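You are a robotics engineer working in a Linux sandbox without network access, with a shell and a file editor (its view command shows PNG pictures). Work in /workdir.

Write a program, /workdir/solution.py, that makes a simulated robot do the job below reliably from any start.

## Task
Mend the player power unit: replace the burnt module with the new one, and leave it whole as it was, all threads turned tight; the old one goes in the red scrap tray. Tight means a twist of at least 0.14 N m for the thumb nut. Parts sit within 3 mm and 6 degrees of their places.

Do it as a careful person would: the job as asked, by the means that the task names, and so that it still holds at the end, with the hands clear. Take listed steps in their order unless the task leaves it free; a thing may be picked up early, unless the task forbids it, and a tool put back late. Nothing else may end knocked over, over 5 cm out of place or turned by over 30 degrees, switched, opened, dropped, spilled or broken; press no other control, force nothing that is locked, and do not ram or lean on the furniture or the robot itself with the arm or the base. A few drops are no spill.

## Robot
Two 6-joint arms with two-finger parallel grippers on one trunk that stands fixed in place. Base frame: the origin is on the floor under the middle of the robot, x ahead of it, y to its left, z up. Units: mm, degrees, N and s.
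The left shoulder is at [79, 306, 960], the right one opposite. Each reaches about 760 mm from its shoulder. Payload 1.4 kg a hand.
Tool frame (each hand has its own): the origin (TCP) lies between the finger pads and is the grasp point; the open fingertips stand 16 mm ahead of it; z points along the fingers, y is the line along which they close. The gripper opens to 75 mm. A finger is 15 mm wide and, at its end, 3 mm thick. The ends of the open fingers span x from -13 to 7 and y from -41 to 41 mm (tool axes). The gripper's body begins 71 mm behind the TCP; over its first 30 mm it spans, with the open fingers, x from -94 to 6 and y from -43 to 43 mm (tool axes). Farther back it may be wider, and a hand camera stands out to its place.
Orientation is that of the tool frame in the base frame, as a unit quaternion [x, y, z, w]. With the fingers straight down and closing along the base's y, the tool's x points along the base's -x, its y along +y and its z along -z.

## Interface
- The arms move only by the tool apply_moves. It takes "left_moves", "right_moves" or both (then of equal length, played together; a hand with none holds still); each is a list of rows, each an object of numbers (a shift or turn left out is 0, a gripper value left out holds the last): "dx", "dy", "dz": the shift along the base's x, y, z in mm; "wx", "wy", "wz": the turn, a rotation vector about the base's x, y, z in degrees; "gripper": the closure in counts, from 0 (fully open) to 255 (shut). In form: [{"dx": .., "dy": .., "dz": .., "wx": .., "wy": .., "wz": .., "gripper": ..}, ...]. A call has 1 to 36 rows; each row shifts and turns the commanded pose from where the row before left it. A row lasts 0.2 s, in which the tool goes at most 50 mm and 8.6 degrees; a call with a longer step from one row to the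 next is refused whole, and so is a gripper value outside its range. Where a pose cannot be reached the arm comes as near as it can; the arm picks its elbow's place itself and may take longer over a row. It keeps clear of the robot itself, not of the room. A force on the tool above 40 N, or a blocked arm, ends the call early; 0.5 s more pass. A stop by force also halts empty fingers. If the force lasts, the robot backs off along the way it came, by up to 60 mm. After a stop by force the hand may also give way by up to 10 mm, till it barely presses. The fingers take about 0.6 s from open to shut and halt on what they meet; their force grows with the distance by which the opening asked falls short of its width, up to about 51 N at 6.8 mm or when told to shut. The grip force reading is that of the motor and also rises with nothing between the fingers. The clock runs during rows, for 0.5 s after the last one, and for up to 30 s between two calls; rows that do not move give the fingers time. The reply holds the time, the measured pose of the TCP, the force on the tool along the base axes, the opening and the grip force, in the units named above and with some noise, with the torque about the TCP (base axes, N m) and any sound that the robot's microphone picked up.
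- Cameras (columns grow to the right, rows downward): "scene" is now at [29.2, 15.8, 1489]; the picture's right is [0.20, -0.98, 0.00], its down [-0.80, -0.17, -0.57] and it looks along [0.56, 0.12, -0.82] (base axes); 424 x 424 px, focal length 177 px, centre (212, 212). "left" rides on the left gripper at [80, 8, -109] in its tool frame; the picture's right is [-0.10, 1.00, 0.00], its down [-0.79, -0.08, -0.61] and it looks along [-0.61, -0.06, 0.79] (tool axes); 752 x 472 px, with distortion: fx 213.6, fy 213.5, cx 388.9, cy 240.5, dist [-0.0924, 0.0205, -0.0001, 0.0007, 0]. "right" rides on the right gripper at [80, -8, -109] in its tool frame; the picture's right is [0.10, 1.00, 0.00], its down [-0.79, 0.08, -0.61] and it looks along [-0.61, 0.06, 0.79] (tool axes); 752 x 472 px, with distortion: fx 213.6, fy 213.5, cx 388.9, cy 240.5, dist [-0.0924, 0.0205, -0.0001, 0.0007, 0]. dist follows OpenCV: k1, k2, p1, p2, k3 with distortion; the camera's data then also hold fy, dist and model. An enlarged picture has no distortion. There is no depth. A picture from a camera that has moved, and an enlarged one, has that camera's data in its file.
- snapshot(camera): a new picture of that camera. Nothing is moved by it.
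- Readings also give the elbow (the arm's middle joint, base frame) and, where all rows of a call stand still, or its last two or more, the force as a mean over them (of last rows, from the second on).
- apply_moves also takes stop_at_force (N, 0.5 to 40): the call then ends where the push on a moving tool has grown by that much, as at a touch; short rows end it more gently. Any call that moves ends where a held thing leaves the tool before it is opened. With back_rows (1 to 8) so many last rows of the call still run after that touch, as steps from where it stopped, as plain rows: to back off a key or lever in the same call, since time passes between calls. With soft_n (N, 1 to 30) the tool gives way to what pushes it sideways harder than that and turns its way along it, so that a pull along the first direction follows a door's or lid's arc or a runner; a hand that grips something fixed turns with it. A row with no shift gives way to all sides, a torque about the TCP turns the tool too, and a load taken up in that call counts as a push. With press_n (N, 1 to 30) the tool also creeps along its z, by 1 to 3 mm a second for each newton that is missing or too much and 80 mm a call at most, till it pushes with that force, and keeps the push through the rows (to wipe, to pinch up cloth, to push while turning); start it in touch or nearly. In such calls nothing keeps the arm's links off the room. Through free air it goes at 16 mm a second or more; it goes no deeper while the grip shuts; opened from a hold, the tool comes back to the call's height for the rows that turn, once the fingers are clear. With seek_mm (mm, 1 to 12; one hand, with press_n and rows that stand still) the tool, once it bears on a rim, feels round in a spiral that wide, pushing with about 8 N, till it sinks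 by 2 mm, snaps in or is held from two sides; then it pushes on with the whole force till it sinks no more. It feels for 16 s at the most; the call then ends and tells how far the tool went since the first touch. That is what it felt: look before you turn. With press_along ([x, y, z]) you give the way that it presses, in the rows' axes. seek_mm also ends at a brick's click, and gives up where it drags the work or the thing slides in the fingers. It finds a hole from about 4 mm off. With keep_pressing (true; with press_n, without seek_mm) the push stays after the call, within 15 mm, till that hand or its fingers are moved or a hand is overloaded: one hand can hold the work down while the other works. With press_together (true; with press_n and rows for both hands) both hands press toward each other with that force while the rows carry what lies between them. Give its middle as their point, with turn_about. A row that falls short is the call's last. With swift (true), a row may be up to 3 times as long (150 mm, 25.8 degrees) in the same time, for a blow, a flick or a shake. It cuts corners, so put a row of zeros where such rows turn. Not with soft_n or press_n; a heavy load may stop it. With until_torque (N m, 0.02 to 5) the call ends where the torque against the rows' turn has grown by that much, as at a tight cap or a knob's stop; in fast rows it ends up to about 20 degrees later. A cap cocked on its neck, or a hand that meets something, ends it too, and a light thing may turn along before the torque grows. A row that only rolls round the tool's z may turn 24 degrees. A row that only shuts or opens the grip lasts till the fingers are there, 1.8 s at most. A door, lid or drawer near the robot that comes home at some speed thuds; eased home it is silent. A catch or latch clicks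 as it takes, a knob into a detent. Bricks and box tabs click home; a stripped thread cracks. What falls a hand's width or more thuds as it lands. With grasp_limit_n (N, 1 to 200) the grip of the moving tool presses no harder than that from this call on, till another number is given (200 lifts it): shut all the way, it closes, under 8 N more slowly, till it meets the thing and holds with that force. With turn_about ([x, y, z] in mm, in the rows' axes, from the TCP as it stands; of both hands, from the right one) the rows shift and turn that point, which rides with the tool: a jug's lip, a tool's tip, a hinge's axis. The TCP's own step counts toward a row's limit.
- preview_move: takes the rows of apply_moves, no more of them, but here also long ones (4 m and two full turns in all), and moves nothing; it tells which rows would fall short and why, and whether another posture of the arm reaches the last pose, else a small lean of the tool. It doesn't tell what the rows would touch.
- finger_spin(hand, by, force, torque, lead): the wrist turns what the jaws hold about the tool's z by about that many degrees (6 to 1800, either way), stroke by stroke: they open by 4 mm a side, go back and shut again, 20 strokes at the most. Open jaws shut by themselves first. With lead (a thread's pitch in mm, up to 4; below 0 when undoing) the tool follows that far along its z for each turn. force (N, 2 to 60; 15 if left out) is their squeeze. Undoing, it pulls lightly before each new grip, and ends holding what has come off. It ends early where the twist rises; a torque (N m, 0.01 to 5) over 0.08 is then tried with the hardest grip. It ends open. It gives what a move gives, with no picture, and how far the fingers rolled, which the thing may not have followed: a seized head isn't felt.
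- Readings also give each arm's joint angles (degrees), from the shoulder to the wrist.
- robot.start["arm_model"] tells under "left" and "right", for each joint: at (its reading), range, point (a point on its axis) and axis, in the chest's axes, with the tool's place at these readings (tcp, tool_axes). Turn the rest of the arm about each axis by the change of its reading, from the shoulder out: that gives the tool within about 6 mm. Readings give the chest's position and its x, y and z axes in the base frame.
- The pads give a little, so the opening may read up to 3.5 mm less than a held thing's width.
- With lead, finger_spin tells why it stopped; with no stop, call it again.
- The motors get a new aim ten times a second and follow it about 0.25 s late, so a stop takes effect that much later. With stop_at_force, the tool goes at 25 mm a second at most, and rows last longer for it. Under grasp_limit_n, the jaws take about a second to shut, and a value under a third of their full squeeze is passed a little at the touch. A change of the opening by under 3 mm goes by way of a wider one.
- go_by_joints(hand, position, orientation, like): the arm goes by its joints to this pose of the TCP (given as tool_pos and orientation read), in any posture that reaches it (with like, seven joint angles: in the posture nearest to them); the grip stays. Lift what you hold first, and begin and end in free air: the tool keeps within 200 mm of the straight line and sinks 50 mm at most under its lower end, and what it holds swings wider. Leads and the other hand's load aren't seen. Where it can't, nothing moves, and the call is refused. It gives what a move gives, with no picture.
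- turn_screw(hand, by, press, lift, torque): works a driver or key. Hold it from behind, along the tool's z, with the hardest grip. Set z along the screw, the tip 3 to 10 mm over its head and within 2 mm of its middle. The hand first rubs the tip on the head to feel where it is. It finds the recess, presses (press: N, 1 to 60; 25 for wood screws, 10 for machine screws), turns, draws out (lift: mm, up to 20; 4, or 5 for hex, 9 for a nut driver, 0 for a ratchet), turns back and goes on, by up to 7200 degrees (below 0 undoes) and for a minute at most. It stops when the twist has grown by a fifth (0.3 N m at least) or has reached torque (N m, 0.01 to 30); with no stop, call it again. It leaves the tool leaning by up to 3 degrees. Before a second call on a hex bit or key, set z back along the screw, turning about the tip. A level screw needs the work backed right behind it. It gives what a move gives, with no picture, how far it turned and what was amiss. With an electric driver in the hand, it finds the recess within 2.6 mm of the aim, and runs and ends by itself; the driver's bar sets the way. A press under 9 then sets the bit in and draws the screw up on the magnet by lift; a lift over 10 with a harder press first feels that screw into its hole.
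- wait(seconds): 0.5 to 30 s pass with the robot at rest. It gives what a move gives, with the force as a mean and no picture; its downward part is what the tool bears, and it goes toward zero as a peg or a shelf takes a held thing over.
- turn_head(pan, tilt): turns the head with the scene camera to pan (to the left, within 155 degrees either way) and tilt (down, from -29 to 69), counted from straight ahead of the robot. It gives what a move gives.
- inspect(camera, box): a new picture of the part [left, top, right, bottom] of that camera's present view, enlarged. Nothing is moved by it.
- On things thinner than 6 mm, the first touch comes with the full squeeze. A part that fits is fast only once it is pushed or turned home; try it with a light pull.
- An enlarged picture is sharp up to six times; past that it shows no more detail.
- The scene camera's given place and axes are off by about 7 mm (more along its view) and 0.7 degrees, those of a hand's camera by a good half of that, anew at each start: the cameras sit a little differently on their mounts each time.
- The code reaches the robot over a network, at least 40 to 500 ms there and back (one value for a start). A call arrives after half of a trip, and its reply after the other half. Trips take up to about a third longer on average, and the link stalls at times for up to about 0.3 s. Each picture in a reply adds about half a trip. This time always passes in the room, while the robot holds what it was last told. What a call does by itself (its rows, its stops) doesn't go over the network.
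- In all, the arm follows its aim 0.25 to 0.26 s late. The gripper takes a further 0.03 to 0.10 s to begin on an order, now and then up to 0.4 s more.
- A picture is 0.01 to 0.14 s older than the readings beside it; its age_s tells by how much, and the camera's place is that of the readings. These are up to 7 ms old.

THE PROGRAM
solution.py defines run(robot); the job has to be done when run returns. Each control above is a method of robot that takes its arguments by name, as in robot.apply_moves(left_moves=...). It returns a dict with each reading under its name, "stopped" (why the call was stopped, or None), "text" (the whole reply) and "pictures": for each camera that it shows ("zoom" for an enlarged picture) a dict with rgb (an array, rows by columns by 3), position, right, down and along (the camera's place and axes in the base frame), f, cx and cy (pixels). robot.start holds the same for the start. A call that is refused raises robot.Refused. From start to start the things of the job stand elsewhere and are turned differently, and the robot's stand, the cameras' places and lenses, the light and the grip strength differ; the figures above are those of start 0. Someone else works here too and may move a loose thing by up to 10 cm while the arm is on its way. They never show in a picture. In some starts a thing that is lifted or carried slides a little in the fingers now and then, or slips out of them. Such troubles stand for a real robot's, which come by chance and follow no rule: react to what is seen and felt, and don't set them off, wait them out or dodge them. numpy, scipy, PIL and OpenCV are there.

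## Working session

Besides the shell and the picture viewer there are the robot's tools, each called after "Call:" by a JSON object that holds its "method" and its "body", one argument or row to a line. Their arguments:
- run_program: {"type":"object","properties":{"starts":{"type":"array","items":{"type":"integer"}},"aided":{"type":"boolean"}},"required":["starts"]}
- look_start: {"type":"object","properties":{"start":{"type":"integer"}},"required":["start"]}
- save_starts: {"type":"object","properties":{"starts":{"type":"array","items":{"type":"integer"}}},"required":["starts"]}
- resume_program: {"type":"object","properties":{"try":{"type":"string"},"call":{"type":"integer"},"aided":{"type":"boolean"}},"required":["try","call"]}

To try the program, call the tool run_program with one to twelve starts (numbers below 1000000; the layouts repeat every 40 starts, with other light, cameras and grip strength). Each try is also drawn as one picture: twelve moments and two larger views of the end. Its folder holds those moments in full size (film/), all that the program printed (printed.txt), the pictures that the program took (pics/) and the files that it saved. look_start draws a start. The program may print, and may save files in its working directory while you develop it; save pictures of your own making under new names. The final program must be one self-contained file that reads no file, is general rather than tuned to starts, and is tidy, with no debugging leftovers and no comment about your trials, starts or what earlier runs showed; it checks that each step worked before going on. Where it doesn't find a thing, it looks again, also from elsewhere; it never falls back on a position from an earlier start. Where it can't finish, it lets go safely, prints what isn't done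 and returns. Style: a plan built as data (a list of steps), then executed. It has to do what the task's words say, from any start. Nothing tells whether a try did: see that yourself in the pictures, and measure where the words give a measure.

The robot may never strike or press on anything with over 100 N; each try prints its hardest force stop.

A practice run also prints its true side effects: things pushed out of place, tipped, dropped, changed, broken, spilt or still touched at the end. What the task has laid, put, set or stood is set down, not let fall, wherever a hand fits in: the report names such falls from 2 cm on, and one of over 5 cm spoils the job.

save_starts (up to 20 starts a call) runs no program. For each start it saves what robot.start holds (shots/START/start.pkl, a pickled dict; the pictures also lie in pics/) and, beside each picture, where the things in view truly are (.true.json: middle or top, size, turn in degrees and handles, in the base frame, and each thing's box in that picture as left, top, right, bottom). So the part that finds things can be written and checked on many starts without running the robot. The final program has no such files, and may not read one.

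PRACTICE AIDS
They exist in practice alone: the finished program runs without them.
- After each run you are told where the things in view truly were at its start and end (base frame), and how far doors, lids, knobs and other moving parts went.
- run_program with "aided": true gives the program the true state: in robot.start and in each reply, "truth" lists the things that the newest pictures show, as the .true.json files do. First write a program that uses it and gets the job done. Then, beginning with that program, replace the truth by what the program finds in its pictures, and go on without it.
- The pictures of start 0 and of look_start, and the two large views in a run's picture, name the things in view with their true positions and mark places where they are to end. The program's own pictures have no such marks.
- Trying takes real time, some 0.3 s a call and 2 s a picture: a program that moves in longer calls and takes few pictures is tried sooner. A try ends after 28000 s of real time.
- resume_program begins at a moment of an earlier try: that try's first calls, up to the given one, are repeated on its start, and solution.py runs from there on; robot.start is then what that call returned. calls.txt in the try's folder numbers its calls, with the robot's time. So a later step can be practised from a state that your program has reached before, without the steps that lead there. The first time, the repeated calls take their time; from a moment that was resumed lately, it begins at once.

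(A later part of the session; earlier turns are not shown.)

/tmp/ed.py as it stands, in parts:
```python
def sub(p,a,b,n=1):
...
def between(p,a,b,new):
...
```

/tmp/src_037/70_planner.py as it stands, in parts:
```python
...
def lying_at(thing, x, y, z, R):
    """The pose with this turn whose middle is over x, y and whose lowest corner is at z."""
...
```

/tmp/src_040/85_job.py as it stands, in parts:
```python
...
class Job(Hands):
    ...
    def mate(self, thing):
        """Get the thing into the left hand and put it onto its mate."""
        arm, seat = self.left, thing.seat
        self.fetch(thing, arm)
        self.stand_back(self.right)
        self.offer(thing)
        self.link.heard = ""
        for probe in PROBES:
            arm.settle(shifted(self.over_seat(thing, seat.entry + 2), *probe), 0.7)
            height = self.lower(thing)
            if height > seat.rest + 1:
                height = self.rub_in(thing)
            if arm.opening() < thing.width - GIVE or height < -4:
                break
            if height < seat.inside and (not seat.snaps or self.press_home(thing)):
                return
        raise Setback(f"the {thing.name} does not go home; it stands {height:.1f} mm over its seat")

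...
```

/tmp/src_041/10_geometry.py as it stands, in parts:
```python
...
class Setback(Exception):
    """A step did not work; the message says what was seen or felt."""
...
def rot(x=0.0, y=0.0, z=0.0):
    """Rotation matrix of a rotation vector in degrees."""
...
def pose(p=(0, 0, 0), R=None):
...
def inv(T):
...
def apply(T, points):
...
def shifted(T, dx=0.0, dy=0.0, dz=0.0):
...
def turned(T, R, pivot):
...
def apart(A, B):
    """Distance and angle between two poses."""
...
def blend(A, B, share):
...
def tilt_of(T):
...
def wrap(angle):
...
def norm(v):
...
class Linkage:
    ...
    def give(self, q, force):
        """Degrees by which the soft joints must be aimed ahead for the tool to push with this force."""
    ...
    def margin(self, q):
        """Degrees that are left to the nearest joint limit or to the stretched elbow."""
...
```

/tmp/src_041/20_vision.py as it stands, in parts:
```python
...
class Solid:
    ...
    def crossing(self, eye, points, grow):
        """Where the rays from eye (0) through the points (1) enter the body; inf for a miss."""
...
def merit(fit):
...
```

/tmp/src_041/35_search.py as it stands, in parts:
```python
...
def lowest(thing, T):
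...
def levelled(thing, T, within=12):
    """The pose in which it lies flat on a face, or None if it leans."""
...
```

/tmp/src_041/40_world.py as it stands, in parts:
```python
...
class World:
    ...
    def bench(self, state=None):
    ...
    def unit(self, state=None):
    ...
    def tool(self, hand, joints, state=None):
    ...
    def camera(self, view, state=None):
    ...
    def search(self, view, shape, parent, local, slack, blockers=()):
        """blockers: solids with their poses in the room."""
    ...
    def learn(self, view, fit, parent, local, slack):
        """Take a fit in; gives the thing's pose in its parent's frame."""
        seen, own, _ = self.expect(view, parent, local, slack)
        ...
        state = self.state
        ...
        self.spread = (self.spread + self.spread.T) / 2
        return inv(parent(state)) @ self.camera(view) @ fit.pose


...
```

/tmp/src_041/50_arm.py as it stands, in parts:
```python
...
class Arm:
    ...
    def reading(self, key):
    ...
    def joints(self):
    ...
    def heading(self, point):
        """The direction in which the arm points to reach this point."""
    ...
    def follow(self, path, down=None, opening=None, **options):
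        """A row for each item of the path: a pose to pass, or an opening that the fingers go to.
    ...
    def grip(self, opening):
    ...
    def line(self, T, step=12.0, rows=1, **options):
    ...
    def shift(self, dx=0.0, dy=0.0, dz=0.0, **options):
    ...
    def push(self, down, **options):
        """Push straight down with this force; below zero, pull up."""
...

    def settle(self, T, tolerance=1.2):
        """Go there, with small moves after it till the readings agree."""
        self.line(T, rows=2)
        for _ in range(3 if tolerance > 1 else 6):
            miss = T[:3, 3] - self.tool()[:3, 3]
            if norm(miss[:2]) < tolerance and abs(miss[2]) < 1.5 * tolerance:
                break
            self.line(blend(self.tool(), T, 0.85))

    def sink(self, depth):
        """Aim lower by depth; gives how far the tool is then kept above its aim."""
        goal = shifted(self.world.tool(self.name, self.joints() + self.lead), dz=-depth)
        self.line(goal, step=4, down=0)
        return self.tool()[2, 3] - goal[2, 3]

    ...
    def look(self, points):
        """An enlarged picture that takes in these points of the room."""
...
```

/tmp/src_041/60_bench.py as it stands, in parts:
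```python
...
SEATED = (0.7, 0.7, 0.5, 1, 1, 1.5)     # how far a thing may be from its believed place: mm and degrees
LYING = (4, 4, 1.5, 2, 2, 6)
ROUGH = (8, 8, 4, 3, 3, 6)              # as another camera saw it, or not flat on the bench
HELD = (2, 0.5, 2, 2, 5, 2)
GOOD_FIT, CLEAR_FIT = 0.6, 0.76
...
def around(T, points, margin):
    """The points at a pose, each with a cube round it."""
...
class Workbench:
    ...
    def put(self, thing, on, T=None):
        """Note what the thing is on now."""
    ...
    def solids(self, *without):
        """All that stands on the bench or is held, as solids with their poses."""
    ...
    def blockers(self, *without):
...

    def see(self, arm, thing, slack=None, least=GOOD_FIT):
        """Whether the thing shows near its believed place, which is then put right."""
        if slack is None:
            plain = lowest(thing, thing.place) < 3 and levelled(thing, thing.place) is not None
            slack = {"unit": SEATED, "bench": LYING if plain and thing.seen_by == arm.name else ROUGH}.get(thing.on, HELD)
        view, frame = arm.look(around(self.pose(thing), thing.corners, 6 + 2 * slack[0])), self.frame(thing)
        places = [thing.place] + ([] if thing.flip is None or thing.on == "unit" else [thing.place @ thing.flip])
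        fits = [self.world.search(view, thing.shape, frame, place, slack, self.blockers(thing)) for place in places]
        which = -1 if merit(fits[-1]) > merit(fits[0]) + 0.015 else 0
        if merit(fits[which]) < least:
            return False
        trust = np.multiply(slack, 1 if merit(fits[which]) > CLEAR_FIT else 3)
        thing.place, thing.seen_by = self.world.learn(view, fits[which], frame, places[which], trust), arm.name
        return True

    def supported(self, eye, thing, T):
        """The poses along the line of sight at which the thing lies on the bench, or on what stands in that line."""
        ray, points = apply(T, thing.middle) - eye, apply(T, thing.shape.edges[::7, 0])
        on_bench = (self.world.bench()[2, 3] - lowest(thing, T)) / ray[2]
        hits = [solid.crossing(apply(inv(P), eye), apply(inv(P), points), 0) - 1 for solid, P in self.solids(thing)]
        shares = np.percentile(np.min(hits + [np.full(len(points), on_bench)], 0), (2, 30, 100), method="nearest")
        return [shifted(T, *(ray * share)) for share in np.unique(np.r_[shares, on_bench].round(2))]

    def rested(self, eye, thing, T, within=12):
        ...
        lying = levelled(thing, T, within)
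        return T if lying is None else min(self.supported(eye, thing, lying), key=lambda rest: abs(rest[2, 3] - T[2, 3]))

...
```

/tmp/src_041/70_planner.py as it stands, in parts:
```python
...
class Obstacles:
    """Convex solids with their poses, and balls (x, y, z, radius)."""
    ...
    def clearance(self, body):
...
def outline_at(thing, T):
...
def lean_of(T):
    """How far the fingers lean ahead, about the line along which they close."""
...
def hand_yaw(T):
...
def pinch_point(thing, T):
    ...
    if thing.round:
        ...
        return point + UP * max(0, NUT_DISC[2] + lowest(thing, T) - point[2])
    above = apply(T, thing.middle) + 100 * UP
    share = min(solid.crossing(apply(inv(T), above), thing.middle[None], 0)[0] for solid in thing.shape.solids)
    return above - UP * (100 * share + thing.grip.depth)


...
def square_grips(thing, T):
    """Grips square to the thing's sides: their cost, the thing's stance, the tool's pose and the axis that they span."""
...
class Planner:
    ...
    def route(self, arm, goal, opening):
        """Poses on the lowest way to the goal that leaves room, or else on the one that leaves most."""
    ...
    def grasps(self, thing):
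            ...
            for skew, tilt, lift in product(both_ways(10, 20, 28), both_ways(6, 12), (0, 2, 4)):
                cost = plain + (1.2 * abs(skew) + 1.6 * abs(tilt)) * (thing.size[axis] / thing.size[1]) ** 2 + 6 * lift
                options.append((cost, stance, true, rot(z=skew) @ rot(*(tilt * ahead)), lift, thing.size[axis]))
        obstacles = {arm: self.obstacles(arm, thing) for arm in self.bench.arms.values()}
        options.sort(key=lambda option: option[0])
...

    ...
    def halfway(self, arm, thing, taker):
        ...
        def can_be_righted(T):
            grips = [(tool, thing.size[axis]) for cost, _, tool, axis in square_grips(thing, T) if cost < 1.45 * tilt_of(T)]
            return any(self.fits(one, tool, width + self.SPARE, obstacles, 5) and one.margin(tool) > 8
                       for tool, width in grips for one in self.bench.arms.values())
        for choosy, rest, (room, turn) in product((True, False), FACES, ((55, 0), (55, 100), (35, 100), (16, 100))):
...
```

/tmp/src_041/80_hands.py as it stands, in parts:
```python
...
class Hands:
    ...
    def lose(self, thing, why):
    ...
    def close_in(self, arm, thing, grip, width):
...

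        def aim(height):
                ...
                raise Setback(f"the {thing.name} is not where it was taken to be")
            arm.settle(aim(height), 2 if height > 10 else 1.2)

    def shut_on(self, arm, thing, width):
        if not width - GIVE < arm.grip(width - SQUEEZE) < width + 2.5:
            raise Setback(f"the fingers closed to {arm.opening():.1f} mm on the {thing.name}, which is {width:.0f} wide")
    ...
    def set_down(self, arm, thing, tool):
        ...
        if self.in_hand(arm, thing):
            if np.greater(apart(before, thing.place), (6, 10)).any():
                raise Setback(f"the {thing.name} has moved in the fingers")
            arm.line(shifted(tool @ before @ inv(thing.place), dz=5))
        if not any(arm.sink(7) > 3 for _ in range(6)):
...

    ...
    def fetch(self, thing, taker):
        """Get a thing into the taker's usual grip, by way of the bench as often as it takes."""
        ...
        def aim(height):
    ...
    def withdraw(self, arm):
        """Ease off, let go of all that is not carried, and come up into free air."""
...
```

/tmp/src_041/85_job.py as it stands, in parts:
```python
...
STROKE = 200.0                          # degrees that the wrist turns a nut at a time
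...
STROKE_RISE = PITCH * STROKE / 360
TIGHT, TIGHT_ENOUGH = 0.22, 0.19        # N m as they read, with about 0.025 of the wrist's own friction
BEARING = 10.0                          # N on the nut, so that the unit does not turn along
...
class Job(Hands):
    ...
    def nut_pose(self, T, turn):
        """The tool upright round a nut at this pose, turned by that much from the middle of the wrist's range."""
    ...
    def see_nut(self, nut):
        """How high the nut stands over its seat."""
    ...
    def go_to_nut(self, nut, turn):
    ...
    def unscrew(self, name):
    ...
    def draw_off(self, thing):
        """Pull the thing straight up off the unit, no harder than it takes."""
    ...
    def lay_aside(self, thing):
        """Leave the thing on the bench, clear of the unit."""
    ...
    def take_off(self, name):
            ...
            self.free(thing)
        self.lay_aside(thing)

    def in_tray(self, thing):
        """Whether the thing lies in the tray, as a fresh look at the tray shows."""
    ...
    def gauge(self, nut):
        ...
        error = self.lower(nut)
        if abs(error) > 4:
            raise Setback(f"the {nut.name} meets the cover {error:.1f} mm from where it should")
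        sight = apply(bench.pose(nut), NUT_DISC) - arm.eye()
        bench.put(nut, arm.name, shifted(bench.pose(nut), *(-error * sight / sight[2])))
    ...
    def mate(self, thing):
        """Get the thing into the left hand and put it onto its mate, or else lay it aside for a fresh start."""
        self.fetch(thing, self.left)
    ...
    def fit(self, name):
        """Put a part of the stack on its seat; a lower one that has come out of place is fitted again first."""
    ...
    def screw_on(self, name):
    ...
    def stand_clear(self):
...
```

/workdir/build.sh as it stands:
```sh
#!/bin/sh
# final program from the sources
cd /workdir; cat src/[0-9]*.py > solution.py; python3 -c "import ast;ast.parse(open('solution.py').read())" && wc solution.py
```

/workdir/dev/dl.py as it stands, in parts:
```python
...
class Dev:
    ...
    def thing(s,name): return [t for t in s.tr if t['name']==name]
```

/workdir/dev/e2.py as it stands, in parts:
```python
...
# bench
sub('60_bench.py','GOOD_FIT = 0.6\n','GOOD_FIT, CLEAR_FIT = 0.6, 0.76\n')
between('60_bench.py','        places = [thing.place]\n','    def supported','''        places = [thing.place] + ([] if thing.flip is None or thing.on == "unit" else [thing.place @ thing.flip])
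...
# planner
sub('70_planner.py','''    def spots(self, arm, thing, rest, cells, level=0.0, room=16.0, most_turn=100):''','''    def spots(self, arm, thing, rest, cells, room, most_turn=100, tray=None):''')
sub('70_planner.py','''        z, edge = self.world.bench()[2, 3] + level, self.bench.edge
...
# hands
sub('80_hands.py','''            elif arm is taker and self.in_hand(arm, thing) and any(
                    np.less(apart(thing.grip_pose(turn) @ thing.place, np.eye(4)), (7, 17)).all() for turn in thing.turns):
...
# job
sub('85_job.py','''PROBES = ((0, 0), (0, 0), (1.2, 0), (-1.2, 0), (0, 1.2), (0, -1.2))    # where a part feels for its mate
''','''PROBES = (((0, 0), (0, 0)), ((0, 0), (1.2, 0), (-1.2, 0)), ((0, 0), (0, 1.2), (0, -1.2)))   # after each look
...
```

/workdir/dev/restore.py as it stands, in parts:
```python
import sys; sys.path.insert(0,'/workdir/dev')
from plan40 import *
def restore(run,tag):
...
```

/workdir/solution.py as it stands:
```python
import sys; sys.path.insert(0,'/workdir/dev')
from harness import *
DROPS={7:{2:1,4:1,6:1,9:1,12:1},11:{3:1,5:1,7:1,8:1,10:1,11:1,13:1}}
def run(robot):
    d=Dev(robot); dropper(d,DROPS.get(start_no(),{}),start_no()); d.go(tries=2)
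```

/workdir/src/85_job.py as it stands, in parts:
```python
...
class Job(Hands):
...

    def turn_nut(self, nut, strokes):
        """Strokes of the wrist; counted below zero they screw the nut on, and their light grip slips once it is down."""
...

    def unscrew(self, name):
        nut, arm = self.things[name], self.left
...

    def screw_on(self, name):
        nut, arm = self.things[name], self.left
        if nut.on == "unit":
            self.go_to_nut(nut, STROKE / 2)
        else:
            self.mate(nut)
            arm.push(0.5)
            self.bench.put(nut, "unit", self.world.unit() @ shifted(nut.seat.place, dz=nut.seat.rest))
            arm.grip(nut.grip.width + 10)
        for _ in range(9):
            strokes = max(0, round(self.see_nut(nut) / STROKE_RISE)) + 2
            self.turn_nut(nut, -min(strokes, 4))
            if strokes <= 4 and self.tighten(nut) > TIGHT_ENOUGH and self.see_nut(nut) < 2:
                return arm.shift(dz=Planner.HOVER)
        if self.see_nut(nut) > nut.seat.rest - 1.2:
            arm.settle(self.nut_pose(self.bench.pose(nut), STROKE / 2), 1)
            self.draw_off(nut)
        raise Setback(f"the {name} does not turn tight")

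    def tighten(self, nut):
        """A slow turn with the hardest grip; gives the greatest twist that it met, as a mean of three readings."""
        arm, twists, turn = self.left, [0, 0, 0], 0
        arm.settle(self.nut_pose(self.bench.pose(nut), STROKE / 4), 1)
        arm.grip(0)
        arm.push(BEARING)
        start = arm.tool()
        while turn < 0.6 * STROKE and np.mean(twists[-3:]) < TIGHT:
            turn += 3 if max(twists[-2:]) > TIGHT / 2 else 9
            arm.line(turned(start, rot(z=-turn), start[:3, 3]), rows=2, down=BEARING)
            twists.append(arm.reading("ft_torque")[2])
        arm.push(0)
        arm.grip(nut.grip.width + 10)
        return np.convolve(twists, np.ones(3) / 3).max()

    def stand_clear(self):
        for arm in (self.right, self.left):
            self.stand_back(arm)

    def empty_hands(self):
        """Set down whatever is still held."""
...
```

```bash
cd /workdir/dev && cat > /tmp/e1.py <<'E'
import sys; sys.path.insert(0,'/workdir/dev')
from ed import *
# ---- 1 screw_on
between('85_job.py','    def turn_nut(self, nut, strokes):','    def unscrew(self, name):','''    def arc(self, nut, first, last):
        return [self.nut_pose(self.bench.pose(nut), turn) for turn in np.linspace(first, last, 10)]

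    def turn_nut(self, nut, strokes):
        """Quick strokes of the wrist on a nut that turns freely; counted below zero they screw it on."""
        way = np.sign(strokes)
        for _ in range(abs(strokes)):
            arc = self.arc(nut, -way * STROKE / 2, way * STROKE / 2)
            self.left.settle(arc[0], 1.5)
            loaded = [shifted(T, dz=min(0, 2.5 * way)) for T in arc[1:]]
            self.left.follow([nut.grip.width - 2.5, *loaded, arc[-1], nut.grip.width + 10, *arc[-2::-1]], swift=True)
            nut.place = shifted(nut.place, dz=way * STROKE_RISE)

''')
between('85_job.py','    def screw_on(self, name):','    def stand_clear(self):','''    def screw_on(self, name):
        """Run the nut down by quick strokes till it is near its seat, and by slow ones from there on."""
        nut, arm = self.things[name], self.left
        near = 2 if nut.on == "unit" else 0.7
        if nut.on == "unit":
            self.go_to_nut(nut, STROKE / 2)
        else:
            self.mate(nut)
            arm.push(0.5)
            self.bench.put(nut, "unit", self.world.unit() @ shifted(nut.seat.place, dz=nut.seat.rest))
            arm.grip(nut.grip.width + 10)
        for turn in range(14):
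            height = self.see_nut(nut)
            if turn > 2 and height > nut.seat.rest - 1.2:
                arm.settle(self.nut_pose(self.bench.pose(nut), STROKE / 2), 1)
                self.draw_off(nut)
                raise Setback(f"the {name} does not take the thread")
            if height > near + STROKE_RISE:
                self.turn_nut(nut, -min(int((height - near) / STROKE_RISE), 4))
            elif self.tighten(nut) > TIGHT_ENOUGH and self.see_nut(nut) < 1.2:
                return arm.shift(dz=Planner.HOVER)
        raise Setback(f"the {name} does not turn tight")

    def tighten(self, nut):
        """A slow stroke with the hardest grip; gives the greatest twist that it met, as a mean of three readings."""
        arm, twists, turn = self.left, [0, 0, 0], 0
        arm.settle(self.nut_pose(self.bench.pose(nut), STROKE / 2), 1)
        arm.grip(0)
        arm.push(BEARING)
        start = arm.tool()
        while turn < STROKE - 10 and np.mean(twists[-3:]) < TIGHT:
            turn += 3 if max(twists[-2:]) > TIGHT / 2 else 12
            arm.line(turned(start, rot(z=-turn), start[:3, 3]), rows=2, down=BEARING)
            twists.append(arm.reading("ft_torque")[2])
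        arm.push(0)
        arm.follow([nut.grip.width + 10, *self.arc(nut, STROKE / 2 - turn, STROKE / 2)], swift=True)
        return np.convolve(twists, np.ones(3) / 3).max()

''')
# ---- 2 anchored looks
between('60_bench.py','    def see(self, arm, thing, slack=None','    def supported(','''    def see(self, arm, thing, slack=None, least=GOOD_FIT):
        """Whether the thing shows near its believed place, which is then put right."""
        place, frame = thing.place, self.frame(thing)
        plain = thing.on == "bench" and lowest(thing, place) < 3 and levelled(thing, place) is not None
        if plain:
            place = lying_at(thing, *apply(place, thing.middle)[:2], 0, levelled(thing, place)[:3, :3])
        if slack is None:
            slack = {"unit": SEATED, "bench": LYING if plain and thing.seen_by == arm.name else ROUGH}.get(thing.on, HELD)
        view = arm.look(around(self.pose(thing), thing.corners, 6 + 2 * slack[0]))
        places = [place] + ([] if thing.flip is None or thing.on == "unit" else [place @ thing.flip])
        fits = [self.world.search(view, thing.shape, frame, place, slack, self.blockers(thing)) for place in places]
        which = -1 if merit(fits[-1]) > merit(fits[0]) + (0.04 if thing.on in self.arms else 0.015) else 0
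        if merit(fits[which]) < least:
            return False
        if plain or thing.on != "bench":
            trust = np.multiply(slack, 1 if merit(fits[which]) > CLEAR_FIT else 3)
            self.world.learn(view, fits[which], frame, places[which], trust)
        thing.place, thing.seen_by = inv(frame()) @ self.world.camera(view) @ fits[which].pose, arm.name
        return True

''')
sub('60_bench.py','''        return T if lying is None else min(self.supported(eye, thing, lying), key=lambda rest: abs(rest[2, 3] - T[2, 3]))''',
'''        if lying is None:
            return T
        return min(self.supported(eye, thing, lying),
                   key=lambda rest: abs(rest[2, 3] - T[2, 3]) + min(6, lowest(thing, rest) - self.world.bench()[2, 3]))''')
sub('40_world.py','''        """Take a fit in; gives the thing's pose in its parent's frame."""''','''        """Take a fit in."""''')
sub('40_world.py','''        return inv(parent(state)) @ self.camera(view) @ fit.pose
''','')
# ---- 3 settle
between('50_arm.py','    def settle(self','    def sink(self','''    def settle(self, T, tolerance=1.2):
        """Go there, with small moves after it till the readings agree or something bears the hand."""
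        self.line(T, rows=2)
        for _ in range(3 if tolerance > 1 else 6):
            miss, force = T[:3, 3] - self.tool()[:3, 3], self.reading("contact_force")[2]
            if miss[2] < -2 and force > 6:
                self.lead = self.linkage.give(self.joints(), -UP * force)
                self.push(0)
                break
            if norm(miss[:2]) < tolerance and abs(miss[2]) < 1.5 * tolerance:
                break
            self.line(blend(self.tool(), T, 0.85))

''')
sub('80_hands.py','''            arm.settle(aim(height), 2 if height > 10 else 1.2)
''','''            arm.settle(aim(height), 2 if height > 10 else 1.2)
            if (arm.tool() - aim(height))[2, 3] > 4.5:
                raise Setback(f"the fingers do not get down to the {thing.name}")
''')
# ---- 4 makeshift grips
sub('70_planner.py','''                cost = plain + (1.2 * abs(skew) + 1.6 * abs(tilt)) * (thing.size[axis] / thing.size[1]) ** 2 + 6 * lift
                options.append((cost, stance, true, rot(z=skew) @ rot(*(tilt * ahead)), lift, thing.size[axis]))
''','''                width = thing.size[axis]
                aside, up = width / 2 * np.abs(np.sin(np.radians([skew, tilt])))
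                if aside < 6 and up + lift < 5.5:
                    cost = plain + (1.2 * abs(skew) + 1.6 * abs(tilt)) * (width / thing.size[1]) ** 2 + 6 * lift
                    options.append((cost, stance, true, rot(z=skew) @ rot(*(tilt * ahead)), lift, width))
''')
# ---- 5 righting
sub('70_planner.py','''    above = apply(T, thing.middle) + 100 * UP
    share = min(solid.crossing(apply(inv(T), above), thing.middle[None], 0)[0] for solid in thing.shape.solids)
''','''    core = 1.3 * thing.middle
    above = apply(T, core) + 100 * UP
    share = min(solid.crossing(apply(inv(T), above), core[None], 0)[0] for solid in thing.shape.solids)
''')
# ---- 6 a nut seen the other way up has not moved
sub('80_hands.py','''            if np.greater(apart(before, thing.place), (6, 10)).any():
                raise Setback(f"the {thing.name} has moved in the fingers")
''','''            if thing.flip is not None and apart(before, thing.place)[1] > 120:
                before = before @ thing.flip
            if np.greater(apart(before, thing.place), (6, 10)).any():
                raise Setback(f"the {thing.name} has moved in the fingers")
''')
E
python3 /tmp/e1.py && grep -n "\.learn(" ../src/*.py | cut -c1-150; sed -n 100,157p ../src/10_geometry.py | grep -n -A8 "def give"; cat core.py
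```

```text
../src/60_bench.py:97:        self.world.learn(view, fit, tool, np.eye(4), np.zeros(6))
../src/60_bench.py:109:                world.learn(view, fit, world.unit, local, slack)
../src/60_bench.py:130:            self.world.learn(view, fits[which], frame, places[which], trust)
../src/60_bench.py:208:                        world.learn(view, fit, world.unit, outer.seat.place, SEATED)
50:    def give(self, q, force):
51-        """Degrees by which the soft joints must be aimed ahead for the tool to push with this force."""
52-        place = self.forward(q)[:3, 3]
53-        levers = np.array([self.forward(q + 0.01 * e)[:3, 3] - place for e in np.eye(6)]) / np.radians(10)
54-        return np.degrees(levers @ force / JOINT_STIFFNESS)
55-
56-    def margin(self, q):
57-        """Degrees that are left to the nearest joint limit or to the stretched elbow."""
58-        return min((q - self.low).min(), (self.high - q).min(), (q[2] + self.bend - 22) / 2)
"""loads the program's sources, plus dev helpers"""
import glob,pickle,os,json,time
for _f in sorted(glob.glob('/workdir/src/[0-9]*.py')): exec(compile(open(_f).read(),_f,'exec'))
np.set_printoptions(suppress=True,precision=2,linewidth=170)
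def load(f): return pickle.load(open(f if f.endswith('pkl') else f+'.pkl','rb'))
def keep(view,name,world=None,**more):
    cv2.imwrite(name+'.png',view.rgb[...,::-1])
    pic=dict(rgb=view.rgb,f=view.focal,cx=view.centre[0]+.5,cy=view.centre[1]+.5,position=view.given[:3,3],right=view.given[:3,0],down=view.given[:3,1],along=view.given[:3,2])
    pickle.dump(dict(pic=pic,camera=view.camera,C=None if world is None else world.camera(view),U=None if world is None else world.unit(),state=None if world is None else world.state,**more),open(name+'.pkl','wb'))
def box_points(T,x0,x1,y0,y1,z0,z1): return apply(T,[(x,y,z) for x in(x0,x1) for y in(y0,y1) for z in(z0,z1)])
def draw(view,items,f=None,sc=1.5):
    im=cv2.resize(view.rgb[...,::-1].copy(),None,fx=sc,fy=sc,interpolation=cv2.INTER_CUBIC)
    for shape,T,*bl in items:
        e=shape.visible(T,*bl)
        for u in view.project(apply(T,e[:,0])):
            if np.abs(u).max()<5000: cv2.circle(im,tuple(int(x) for x in (u+.5)*sc),1,(0,255,0),-1)
    if view.camera!='scene': im=np.ascontiguousarray(im[::-1,::-1])
    if f: cv2.imwrite(f,im)
    return im
def sheet(ims,cols,f='/workdir/v.png',sc=1):
    h=max(i.shape[0] for i in ims); w=max(i.shape[1] for i in ims); rows=-(-len(ims)//cols); M=np.zeros((rows*h,cols*w,3),np.uint8)
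    for k,i in enumerate(ims): M[k//cols*h:k//cols*h+i.shape[0],k%cols*w:k%cols*w+i.shape[1]]=i
    cv2.imwrite(f,cv2.resize(M,None,fx=sc,fy=sc,interpolation=cv2.INTER_AREA))
def rectify(view,T,z,x0,x1,y0,y1,s,grid=10):
    X,Y=np.meshgrid(np.arange(x0,x1,1/s),np.arange(y1,y0,-1/s))
    uv=view.project(apply(T,np.stack([X,Y,X*0+z],-1))).astype(np.float32)
    im=cv2.remap(view.rgb[...,::-1].copy(),uv[...,0],uv[...,1],cv2.INTER_CUBIC)
    if grid:
        for x in range(int(np.ceil(x0/grid))*grid,int(x1),grid):
            u=int(round((x-x0)*s)); im[::4,u]=(0,255,0); cv2.putText(im,str(x),(u+1,12),0,.4,(0,255,255))
        for y in range(int(np.ceil(y0/grid))*grid+grid,int(y1),grid):
            v=int(round((y1-y)*s)); im[v,::4]=(0,255,0); cv2.putText(im,str(y),(1,v-2),0,.4,(0,255,255))
    return im
def brief(arm,tag=''):
    r=arm.link.readings; h=arm.name; T=inv(arm.world.unit())@arm.tool()
    extra=[l for l in r['text'].split('\n') if not l.startswith(('t:','left_','right_','chest','head pan','left joints','right joints','stops so','stopped in'))]
    print(tag,'t',r['t'],h[0],'U',T[:3,3],rotvec(T[:3,:3]@np.diag([-1,1,-1])).round(1),'F',r[h+'_contact_force'],'M',r[h+'_ft_torque'],'op',r[h+'_opening'],r[h+'_gripper_force'],(r['stopped'] or '')[:70],extra or '')
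def tell(truth,*names):
    for t in truth or []:
        if any(n in t['name'] for n in names): print('   ',t['name'],t.get('centre'),t.get('yaw'),t.get('tilt'),t.get('foot_top_z'),{k:v for k,v in t.items() if k not in('name','centre','size','yaw','tilt','foot_top_z','box')} or '')
class Spy:
    """keeps the newest truth"""
    def __init__(s,robot): s._r=robot; s.start=robot.start; s.Refused=robot.Refused; s.truth=robot.start.get('truth'); s.calls=0
    def __getattr__(s,n):
        f=getattr(s._r,n)
        def g(**k):
            r=f(**k); s.calls+=1
            if r.get('truth'): s.truth=r['truth']
            return r
        return g
```

```bash
cd /workdir/dev && cat > /tmp/e2.py <<'E'
import sys; sys.path.insert(0,'/workdir/dev')
from ed import *
sub('85_job.py','''        if abs(error) > 4:
            raise Setback(f"the {nut.name} meets the cover {error:.1f} mm from where it should")
''','''        if abs(error) > 3.5:
            self.start_afresh(nut, f"meets the cover {error:.1f} mm from where it should")
''')
sub('85_job.py','''        self.lay_aside(thing)
        self.lose(thing, "does not go home")
''','''        self.start_afresh(thing, "does not go home")

    def start_afresh(self, thing, why):
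        """Lay the held thing aside, to be looked at and gripped anew."""
        self.withdraw(self.left)
        self.lay_aside(thing)
        self.lose(thing, why)
''')
sub('85_job.py','''        """Get the thing into the left hand and put it onto its mate, or else lay it aside for a fresh start."""''','''        """Get the thing into the left hand and put it onto its mate."""''')
sub('85_job.py','''                raise Setback(f"the {name} does not take the thread")''','''                self.start_afresh(nut, "does not take the thread")''')
E
python3 /tmp/e2.py
cat > tumble.py <<'E'
"""offline: how many regrips a tumbled part needs"""
from restore import *
import sys
name=sys.argv[1]; rng=np.random.default_rng(int(sys.argv[2])); N=int(sys.argv[3])
for k in range(N):
    job=restore('041_start11','10'); b=job.bench; P=job.planner; th=job.things[name]; out=[]; t0=time.time()
    roll=rng.choice([90,-90,180] if name!='clamp' else [90,-90]); yaw=rng.uniform(0,360)
    th.on=None; obs=Obstacles(b.solids(th))
    while True:
        x,y=rng.uniform(310,520),rng.uniform(50,480); T=lying_at(th,x,y,b.world.bench()[2,3],rot(z=yaw)@rot(x=roll))
        if obs.clearance(outline_at(th,T))>2: break
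    b.put(th,'bench',T); th.seen_by='left'; gap=obs.clearance(outline_at(th,T))
    job.stand_back=lambda a:place(a,REST[a.name])
    def pick(th,g):
        T=b.pose(th)@g.grip; out.append('| %s w%d l%.0f y%.0f s%.0f'%(g.arm.name[0],g.width,lean_of(T),wrap(hand_yaw(T)-g.arm.heading(T[:3,3])),np.degrees(np.arcsin(T[2,1])))); P.route(g.arm,shifted(T,dz=32),g.width+14); place(g.arm,shifted(T,dz=16))
        th.on,th.place,th.width=g.arm.name,pose((rng.normal(0,1),0,rng.normal(0,1)))@g.held,g.width
    def lay(a,th,tool):
        if tool is None: raise Setback('no spot')
        P.route(a,shifted(tool,dz=18),th.width); T=levelled(th,tool@th.place,40); T=shifted(T,dz=b.world.bench()[2,3]-lowest(th,T))
        b.put(th,'bench',T); place(a,shifted(tool,dz=36)); out.append('put t%.0f l%.0f'%(tilt_of(T),lean_of(tool)))
    job.pick,job.lay_down=pick,lay; job.in_hand=lambda a,t:True
    try: job.fetch(th,job.left)
    except Setback as e: out.append('!! '+str(e))
    print(name,'%.0f %.0f r%d y%.0f gap%.0f'%(x,y,roll,yaw,gap),*out,'%.0fs'%(time.time()-t0),flush=True)
E
nproc; (timeout 500 python3 tumble.py clamp 1 12 > /tmp/o1 2>&1 &  timeout 500 python3 tumble.py "heat sink" 2 10 > /tmp/o2 2>&1 & timeout 500 python3 tumble.py "left nut" 3 10 > /tmp/o3 2>&1 & wait); cut -c1-230 /tmp/o1 /tmp/o2 /tmp/o3
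```

```text
2
clamp 340 458 r90 y342 gap41 | l w64 l45 y44 s0 put t0 l-25 | l w11 l15 y10 s-0 3s
clamp 316 374 r-90 y198 gap60 | l w64 l-30 y-87 s-0 put t0 l40 | l w11 l15 y-110 s-0 4s
clamp 365 373 r90 y48 gap40 | l w64 l10 y-55 s0 put t90 l10 | l w64 l10 y0 s0 put t90 l10 | l w64 l10 y0 s0 put t90 l10 | l w64 l10 y0 s0 put t90 l10 !! the clamp does not come into a good grip 129s
clamp 418 100 r90 y349 gap23 | r w64 l45 y32 s0 put t0 l-25 | l w11 l15 y88 s0 4s
clamp 406 77 r90 y190 gap45 | l w64 l40 y-48 s0 put t0 l-30 | l w11 l15 y-10 s-0 5s
clamp 327 418 r90 y302 gap70 | l w64 l45 y9 s-0 put t0 l-25 | l w11 l15 y10 s-0 4s
clamp 512 115 r-90 y232 gap27 | l w64 l20 y-15 s0 put t90 l20 | l w64 l10 y0 s-0 put t90 l10 | l w64 l10 y0 s-0 put t90 l10 | l w64 l10 y0 s-0 put t90 l10 !! the clamp does not come into a good grip 65s
clamp 485 77 r90 y319 gap30 | l w64 l45 y78 s-0 put t0 l-25 | l w11 l15 y10 s-0 3s
clamp 393 53 r90 y64 gap52 | l w64 l10 y11 s-0 put t90 l10 | l w64 l10 y0 s-0 put t90 l10 | l w64 l10 y0 s-0 put t90 l10 | l w64 l10 y0 s-0 put t90 l10 !! the clamp does not come into a good grip 61s
clamp 351 478 r-90 y312 gap35 | l w64 l10 y11 s-0 put t90 l10 | l w64 l10 y0 s-0 put t90 l10 | l w64 l10 y0 s-0 put t90 l10 | l w64 l10 y0 s-0 put t90 l10 !! the clamp does not come into a good grip 69s
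clamp 387 97 r90 y239 gap8 | l w64 l45 y1 s0 put t0 l-25 | l w11 l15 y-110 s0 6s
clamp 514 383 r90 y208 gap5 | l w64 l-0 y117 s-0 put t90 l-0 | l w64 l10 y0 s-0 put t90 l10 | l w64 l10 y0 s0 put t90 l10 | l w64 l10 y0 s0 put t90 l10 !! the clamp does not come into a good grip 74s
heat sink 481 90 r180 y107 gap24 | l w37 l45 y45 s0 put t90 l-25 | l w37 l45 y0 s-0 put t0 l-25 | l w25 l15 y-10 s-0 11s
heat sink 342 236 r90 y202 gap28 | l w37 l45 y-56 s0 put t0 l-25 | l w25 l15 y-10 s-0 5s
heat sink 349 199 r180 y141 gap16 | l w37 l45 y72 s-0 put t90 l-25 | l w37 l45 y0 s-0 put t0 l-25 | l w25 l15 y-10 s-0 11s
heat sink 333 95 r180 y250 gap34 | l w37 l45 y17 s-0 put t90 l-25 | l w37 l45 y41 s0 put t0 l-25 | l w25 l15 y-10 s-0 17s
heat sink 331 67 r-90 y214 gap57 | r w37 l45 y71 s-0 put t0 l-25 | l w25 l15 y-93 s-0 5s
heat sink 514 305 r-90 y139 gap12 | l w37 l45 y39 s-0 put t0 l-25 | l w25 l15 y-10 s-0 5s
heat sink 334 59 r-90 y217 gap64 | r w37 l45 y76 s-0 put t0 l-25 | l w25 l15 y-93 s-0 6s
heat sink 513 147 r90 y223 gap16 | l w37 l45 y-18 s-0 put t0 l-25 | l w25 l15 y-10 s-0 11s
heat sink 313 178 r-90 y282 gap63 | l w37 l-30 y37 s0 put t0 l40 | l w25 l15 y-90 s-0 8s
heat sink 377 71 r180 y161 gap49 | r w37 l45 y21 s-0 put t90 l-25 | l w37 l45 y-18 s-0 put t0 l-25 | l w25 l15 y-10 s-0 15s
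left nut 330 236 r180 y85 gap48 | l w21 l-30 y-51 s0 put t90 l40 | l w21 l10 y0 s-0 put t90 l10 | l w21 l-25 y-10 s-0 put t0 l45 | l w21 l0 y90 s0 190s
left nut 511 172 r90 y266 gap24 | l w21 l45 y32 s-0 put t0 l-25 | l w21 l0 y-0 s-0 3s
left nut 376 433 r90 y107 gap36 | l w21 l10 y-5 s-0 put t90 l10 | l w21 l-25 y-10 s0 put t0 l45 | l w21 l0 y90 s0 15s
left nut 506 139 r180 y238 gap12 | l w21 l45 y-73 s-0 put t90 l-25 | l w21 l45 y21 s0 put t0 l-25 | l w21 l0 y-30 s0 111s
left nut 331 415 r180 y246 gap76 | l w21 l-30 y132 s0 put t90 l40 | l w21 l10 y0 s0 put t90 l10 | l w21 l-25 y-10 s0 put t0 l45 | l w21 l0 y90 s0 129s
left nut 348 371 r-90 y144 gap44 | l w21 l45 y41 s-0 put t0 l-25 | l w21 l0 y-30 s0 3s
left nut 513 318 r90 y61 gap17 | l w21 l15 y-32 s0 put t90 l15 | l w21 l-25 y-10 s-0 put t0 l45 | l w21 l0 y90 s0 16s
```

```bash
cd /workdir/dev && cat > /tmp/e3.py <<'E'
import sys; sys.path.insert(0,'/workdir/dev')
from ed import *
sub('70_planner.py','''            grips = [(tool, thing.size[axis]) for cost, _, tool, axis in square_grips(thing, T) if cost < 1.45 * tilt_of(T)]
            return any(self.fits(one, tool, width + self.SPARE, obstacles, 5) and one.margin(tool) > 8
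''','''            grips = [(tool, thing.size[axis]) for cost, _, tool, axis in square_grips(thing, T) if cost < 1.45 * tilt_of(T)]
            return any(one.margin(tool) > 8 and self.fits(one, shifted(tool, dz=2), min(width + self.SPARE, 75), obstacles)
''')
E
python3 /tmp/e3.py; (timeout 500 python3 tumble.py clamp 1 14 > /tmp/o1 2>&1 &   timeout 500 python3 tumble.py "left nut" 3 12 > /tmp/o3 2>&1 & wait); cut -c1-230 /tmp/o1 /tmp/o3
```

```text
clamp 340 458 r90 y342 gap41 | l w64 l45 y44 s0 put t0 l-25 | l w11 l15 y10 s-0 2s
clamp 316 374 r-90 y198 gap60 | l w64 l-30 y-87 s-0 put t0 l40 | l w11 l15 y-110 s-0 2s
clamp 365 373 r90 y48 gap40 | l w64 l10 y-55 s0 put t90 l10 | l w64 l-25 y0 s0 put t0 l45 | l w11 l15 y70 s0 3s
clamp 344 467 r90 y100 gap57 | l w64 l10 y-21 s0 put t90 l10 | l w64 l-25 y0 s0 put t0 l45 | l w11 l15 y70 s0 4s
clamp 406 77 r90 y190 gap45 | l w64 l40 y-48 s0 put t0 l-30 | l w11 l15 y-10 s-0 2s
clamp 327 418 r90 y302 gap70 | l w64 l45 y9 s-0 put t0 l-25 | l w11 l15 y10 s-0 2s
clamp 512 115 r-90 y232 gap27 | l w64 l20 y-15 s0 put t90 l20 | l w64 l-25 y-0 s-0 put t0 l45 | l w11 l15 y-110 s-0 5s
clamp 485 77 r90 y331 gap35 | l w64 l45 y90 s-0 put t0 l-25 | l w11 l15 y10 s-0 5s
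clamp 393 53 r90 y64 gap52 | l w64 l10 y11 s-0 put t90 l10 | l w64 l-25 y0 s-0 put t0 l45 | l w11 l15 y70 s0 4s
clamp 401 423 r-90 y235 gap5 !! the clamp lies where neither hand can get at it 2s
clamp 351 478 r90 y292 gap44 | l w64 l45 y-10 s0 put t0 l-25 | l w11 l15 y10 s-0 3s
clamp 433 411 r-90 y275 gap9 | l w64 l45 y-2 s6 put t90 l35 | l w64 l10 y0 s-0 put t90 l10 | l w64 l-25 y0 s-0 put t0 l45 | l w11 l15 y-110 s-0 6s
clamp 514 383 r-90 y208 gap5 | l w64 l-0 y108 s0 put t90 l-0 | l w64 l45 y0 s0 put t0 l-25 | l w11 l15 y70 s-0 4s
clamp 338 268 r90 y28 gap20 | l w64 l10 y-55 s0 put t90 l10 | l w64 l-25 y0 s0 put t0 l45 | l w11 l15 y70 s0 3s
left nut 330 236 r180 y85 gap48 | l w21 l-30 y-51 s0 put t90 l40 | l w21 l-30 y0 s-0 put t0 l40 | l w21 l0 y90 s0 8s
left nut 433 367 r90 y155 gap32 | l w21 l10 y55 s-0 put t90 l10 | l w21 l-25 y0 s0 put t0 l45 | l w21 l0 y90 s0 3s
left nut 376 433 r90 y107 gap36 | l w21 l10 y-5 s-0 put t90 l10 | l w21 l-25 y0 s0 put t0 l45 | l w21 l0 y90 s0 3s
left nut 506 139 r180 y238 gap12 | l w21 l45 y-73 s-0 put t90 l-25 | l w21 l45 y82 s0 put t0 l-25 | l w21 l0 y-30 s0 12s
left nut 331 415 r180 y246 gap76 | l w21 l-30 y132 s0 put t90 l40 | l w21 l-30 y0 s0 put t0 l40 | l w21 l0 y90 s0 8s
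left nut 348 371 r-90 y99 gap47 | l w21 l45 y-5 s-0 put t0 l-25 | l w21 l0 y-30 s0 2s
left nut 513 318 r90 y61 gap17 | l w21 l15 y-32 s0 put t90 l15 | l w21 l-25 y0 s-0 put t0 l45 | l w21 l0 y90 s0 4s
left nut 351 142 r180 y31 gap20 | l w21 l-30 y-30 s0 put t90 l40 | l w21 l-30 y0 s0 put t0 l40 | l w21 l0 y90 s0 10s
left nut 424 354 r180 y77 gap28 | l w21 l-30 y128 s-0 put t90 l40 | l w21 l-30 y0 s0 put t0 l40 | l w21 l0 y90 s0 8s
left nut 414 104 r180 y188 gap20 | l w21 l-30 y-112 s-0 put t90 l40 | l w21 l-30 y0 s-0 put t0 l40 | l w21 l0 y90 s0 9s
left nut 501 219 r90 y267 gap13 | l w21 l45 y18 s-6 put t0 l-25 | l w21 l0 y-30 s0 2s
left nut 503 292 r90 y197 gap8 | l w21 l45 y-73 s6 put t0 l-25 | l w21 l0 y-0 s-0 6s
```

```bash
cd /workdir && ./build.sh && cp -r src /tmp/src_042
```

```text
  2264  13472 112301 solution.py
```

Call:
{"method": "run_program", "body": {
  "starts": [53,73]
}}

```text
start 53: the program ran to its end; ended at 1249 s after 796 calls; force stops 1, the hardest at 40 N; side effects: pu case on the floor; pu module on the floor; pu sink on the floor; pu cover on the floor; picture: runs/042_start53/film.png
truly, at the start (base frame, mm): power unit case middle [537.0, 145.0, 780.0], turned -116.0 degrees; vented cover middle [537.0, 145.0, 793.0], turned -116.0 degrees; new module middle [569.0, -106.0, 757.0], turned 78.0 degrees; thumb nut middle [571.0, 215.0, 809.0], turned -116.0 degrees; thumb nut middle [503.0, 75.0, 809.0], turned -116.0 degrees; red scrap tray top [490.0, -75.0, 754.0], turned -90.0 degrees; scrap tray middle [490.0, -75.0, 760.0], turned -90.0 degrees; parts pad middle [615.0, -55.0, 754.0], turned -90.0 degrees; power unit leaflet middle [539.0, -375.0, 883.0], turned -90.0 degrees
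truly, at the end (base frame, mm): power unit case middle [334.0, 226.0, 30.0], turned -131.0 degrees; vented cover middle [335.0, 226.0, 43.0], turned -131.0 degrees; new module middle [343.0, 245.0, 21.0], turned -131.0 degrees; thumb nut middle [385.0, 285.0, 59.0], turned 119.0 degrees; burnt module middle [491.0, -78.0, 761.0], turned -42.0 degrees; red scrap tray top [490.0, -75.0, 754.0], turned -90.0 degrees; power unit leaflet middle [539.0, -375.0, 883.0], turned -90.0 degrees
truly, parts that move: pump release button slides from 0 (shut) to 2 (open) mm: -0 at the start, -0 to -0 on the way, -0 at the end; pump plunger slides from 0 (shut) to 36 (open) mm: -0 at the start, -0 to -0 on the way, -0 at the end; tweezers leg turns from 0 (shut) to 4 (open) degrees: -0 at the start, -0 to -0 on the way, -0 at the end; narrow ribbon cable turns from -12 (shut) to 80 (open) degrees: 2 at the start, 2 to 2 on the way, 2 at the end; top grey drawer unit drawer slides from 0 (shut) to 455 (open) mm: 0 at the start, 0 to 0 on the way, 0 at the end; wide ribbon cable turns from -12 (shut) to 80 (open) degrees: -0 at the start, -0 to -0 on the way, -0 at the end
screw_on left nut: the left arm stopped in row 1 (left hand): the force on the tool passed its limit at 40 N (the readings are from after the stop); the commanded pose is now the measured one
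screw_on left nut: the power unit does not show where it stood
screw_on left nut: the power unit is not in sight
screw_on left nut: the power unit is not in sight
screw_on left nut: the power unit is not in sight
screw_on left nut: the power unit is not in sight
screw_on left nut: the power unit is not in sight
screw_on left nut: the power unit is not in sight
screw_on left nut: the power unit is not in sight
screw_on left nut: the power unit is not in sight
screw_on left nut: the power unit is not in sight
screw_on left nut: the power unit is not in sight
Not done: screw_on left nut; put_back; stand_clear

start 73: the program ran to its end; ended at 1027 s after 408 calls; force stops 0; side effects: none; picture: runs/042_start73/film.png
truly, at the start (base frame, mm): power unit case middle [530.0, 52.0, 780.0], turned -75.0 degrees; vented cover middle [530.0, 52.0, 793.0], turned -75.0 degrees; new module middle [624.0, -123.0, 766.0], turned 164.0 degrees; thumb nut middle [510.0, 128.0, 809.0], turned -75.0 degrees; red scrap tray top [490.0, -175.0, 754.0], turned -90.0 degrees; scrap tray middle [490.0, -175.0, 760.0], turned -90.0 degrees; parts pad middle [613.0, -133.0, 754.0], turned -96.0 degrees; power unit leaflet middle [516.0, -466.0, 883.0], turned -94.0 degrees
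truly, at the end (base frame, mm): power unit case middle [465.0, 216.0, 780.0], turned -96.0 degrees; heat sink middle [591.0, 328.0, 756.0], turned 3.0 degrees; vented cover middle [487.0, 538.0, 777.0], turned -80.0 degrees; new module middle [624.0, -123.0, 766.0], turned 164.0 degrees; heat sink clamp middle [575.0, 400.0, 759.0], turned -29.0 degrees; thumb nut middle [489.0, 362.0, 757.0], turned 98.0 degrees; thumb nut middle [537.0, 362.0, 757.0], turned -57.0 degrees; burnt module middle [485.0, -167.0, 761.0], turned -52.0 degrees; red scrap tray top [491.0, -177.0, 754.0], turned -90.0 degrees; power unit leaflet middle [516.0, -466.0, 883.0], turned -94.0 degrees; scrap tray middle [491.0, -177.0, 760.0], turned -90.0 degrees
truly, parts that move: tweezers leg turns from 0 (shut) to 4 (open) degrees: -0 at the start, -0 to -0 on the way, -0 at the end; pump release button slides from 0 (shut) to 2 (open) mm: -0 at the start, -0 to -0 on the way, -0 at the end; pump plunger slides from 0 (shut) to 36 (open) mm: -0 at the start, -0 to -0 on the way, -0 at the end; narrow ribbon cable turns from -12 (shut) to 80 (open) degrees: 2 at the start, 2 to 2 on the way, 2 at the end; wide ribbon cable turns from -12 (shut) to 80 (open) degrees: -0 at the start, -0 to -0 on the way, -0 at the end
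fit new module: the new module is not to be found
fit new module: the new module is not to be found
fit new module: the new module lies where neither hand can get at it
fit new module: the new module lies where neither hand can get at it
fit new module: the new module lies where neither hand can get at it
fit new module: the new module lies where neither hand can get at it
fit new module: the new module lies where neither hand can get at it
fit new module: the new module lies where neither hand can get at it
fit new module: the new module lies where neither hand can get at it
fit new module: the new module lies where neither hand can get at it
fit new module: the new module lies where neither hand can get at it
fit new module: the new module lies where neither hand can get at it
Not done: fit new module; fit heat sink; fit clamp; fit cover; screw_on right nut; screw_on left nut; put_back; stand_clear
```

View /workdir/runs/042_start53/film.png

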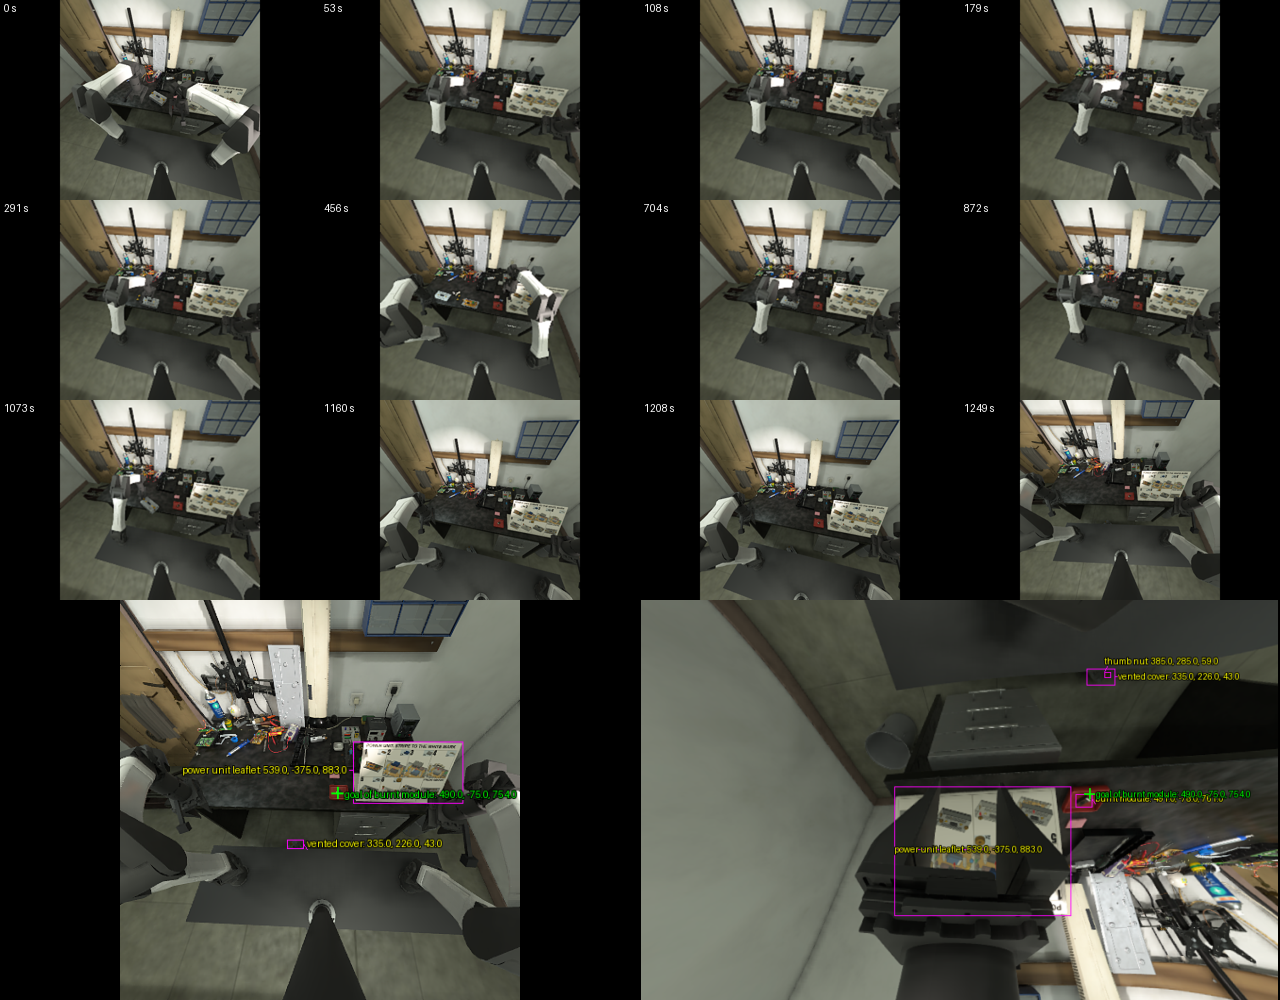

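```bash
cd /workdir && ls runs/042_start53 && ls runs/042_start53/pics | tail -70 | grep png | tr '\n' ' '; grep -n "" runs/042_start53/calls.txt | sed -n '690,745p' | cut -c1-210
```

```text
calls.txt
film
film.png
pics
printed.txt
solution.py
810_zoom.png 811_zoom.png 812_zoom.png 814_scene.png 815_zoom.png 816_zoom.png 817_zoom.png 819_scene.png 820_zoom.png 821_zoom.png 822_zoom.png 824_scene.png 825_zoom.png 826_zoom.png 827_zoom.png 829_scene.png 830_zoom.png 831_zoom.png 832_zoom.png 834_scene.png 835_zoom.png 836_zoom.png 837_zoom.png 839_scene.png 840_zoom.png 841_zoom.png 842_zoom.png 844_scene.png 845_zoom.png 846_zoom.png 847_zoom.png 849_scene.png 850_zoom.png 851_zoom.png 852_zoom.png 690:690 1062.0 s apply_moves
691:691 1063.0 s apply_moves
692:692 1063.9 s apply_moves
693:693 1064.9 s apply_moves
694:694 1065.9 s apply_moves
695:695 1066.9 s apply_moves
696:696 1067.9 s apply_moves
697:697 1068.9 s apply_moves
698:698 1069.9 s apply_moves
699:699 1070.9 s apply_moves
700:700 1071.9 s apply_moves
701:701 1072.9 s apply_moves
702:702 1073.9 s apply_moves
703:703 1074.9 s apply_moves
704:704 1075.9 s apply_moves
705:705 1076.8 s apply_moves
706:706 1077.8 s apply_moves
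707:707 1078.8 s apply_moves
708:708 1079.8 s apply_moves
709:709 1080.8 s apply_moves
710:710 1081.8 s apply_moves
711:711 1082.8 s apply_moves
712:712 1083.8 s apply_moves
713:713 1084.8 s apply_moves
714:714 1086.0 s apply_moves
715:715 1087.2 s apply_moves
716:716 1088.3 s apply_moves
717:717 1089.5 s apply_moves
718:718 1090.8 s apply_moves
719:719 1091.9 s apply_moves
720:720 1093.1 s apply_moves
721:721 1094.3 s apply_moves
722:722 1095.5 s apply_moves
723:723 1096.7 s apply_moves
724:724 1097.9 s apply_moves
725:725 1099.1 s apply_moves
726:726 1100.3 s apply_moves
727:727 1101.7 s apply_moves
728:728 1103.1 s apply_moves
729:729 1104.5 s apply_moves
730:730 1106.0 s apply_moves
731:731 1107.4 s apply_moves
732:732 1108.8 s apply_moves
733:733 1110.2 s apply_moves
734:734 1111.6 s apply_moves
735:735 1113.1 s apply_moves
736:736 1114.5 s apply_moves
737:737 1115.9 s apply_moves
738:738 1117.3 s apply_moves
739:739 1118.5 s apply_moves
740:740 1119.4 s apply_moves
741:741 1120.6 s apply_moves
742:742 1124.6 s apply_moves
743:743 1124.6 s inspect
744:744 1125.1 s inspect
745:745 1126.7 s inspect
```

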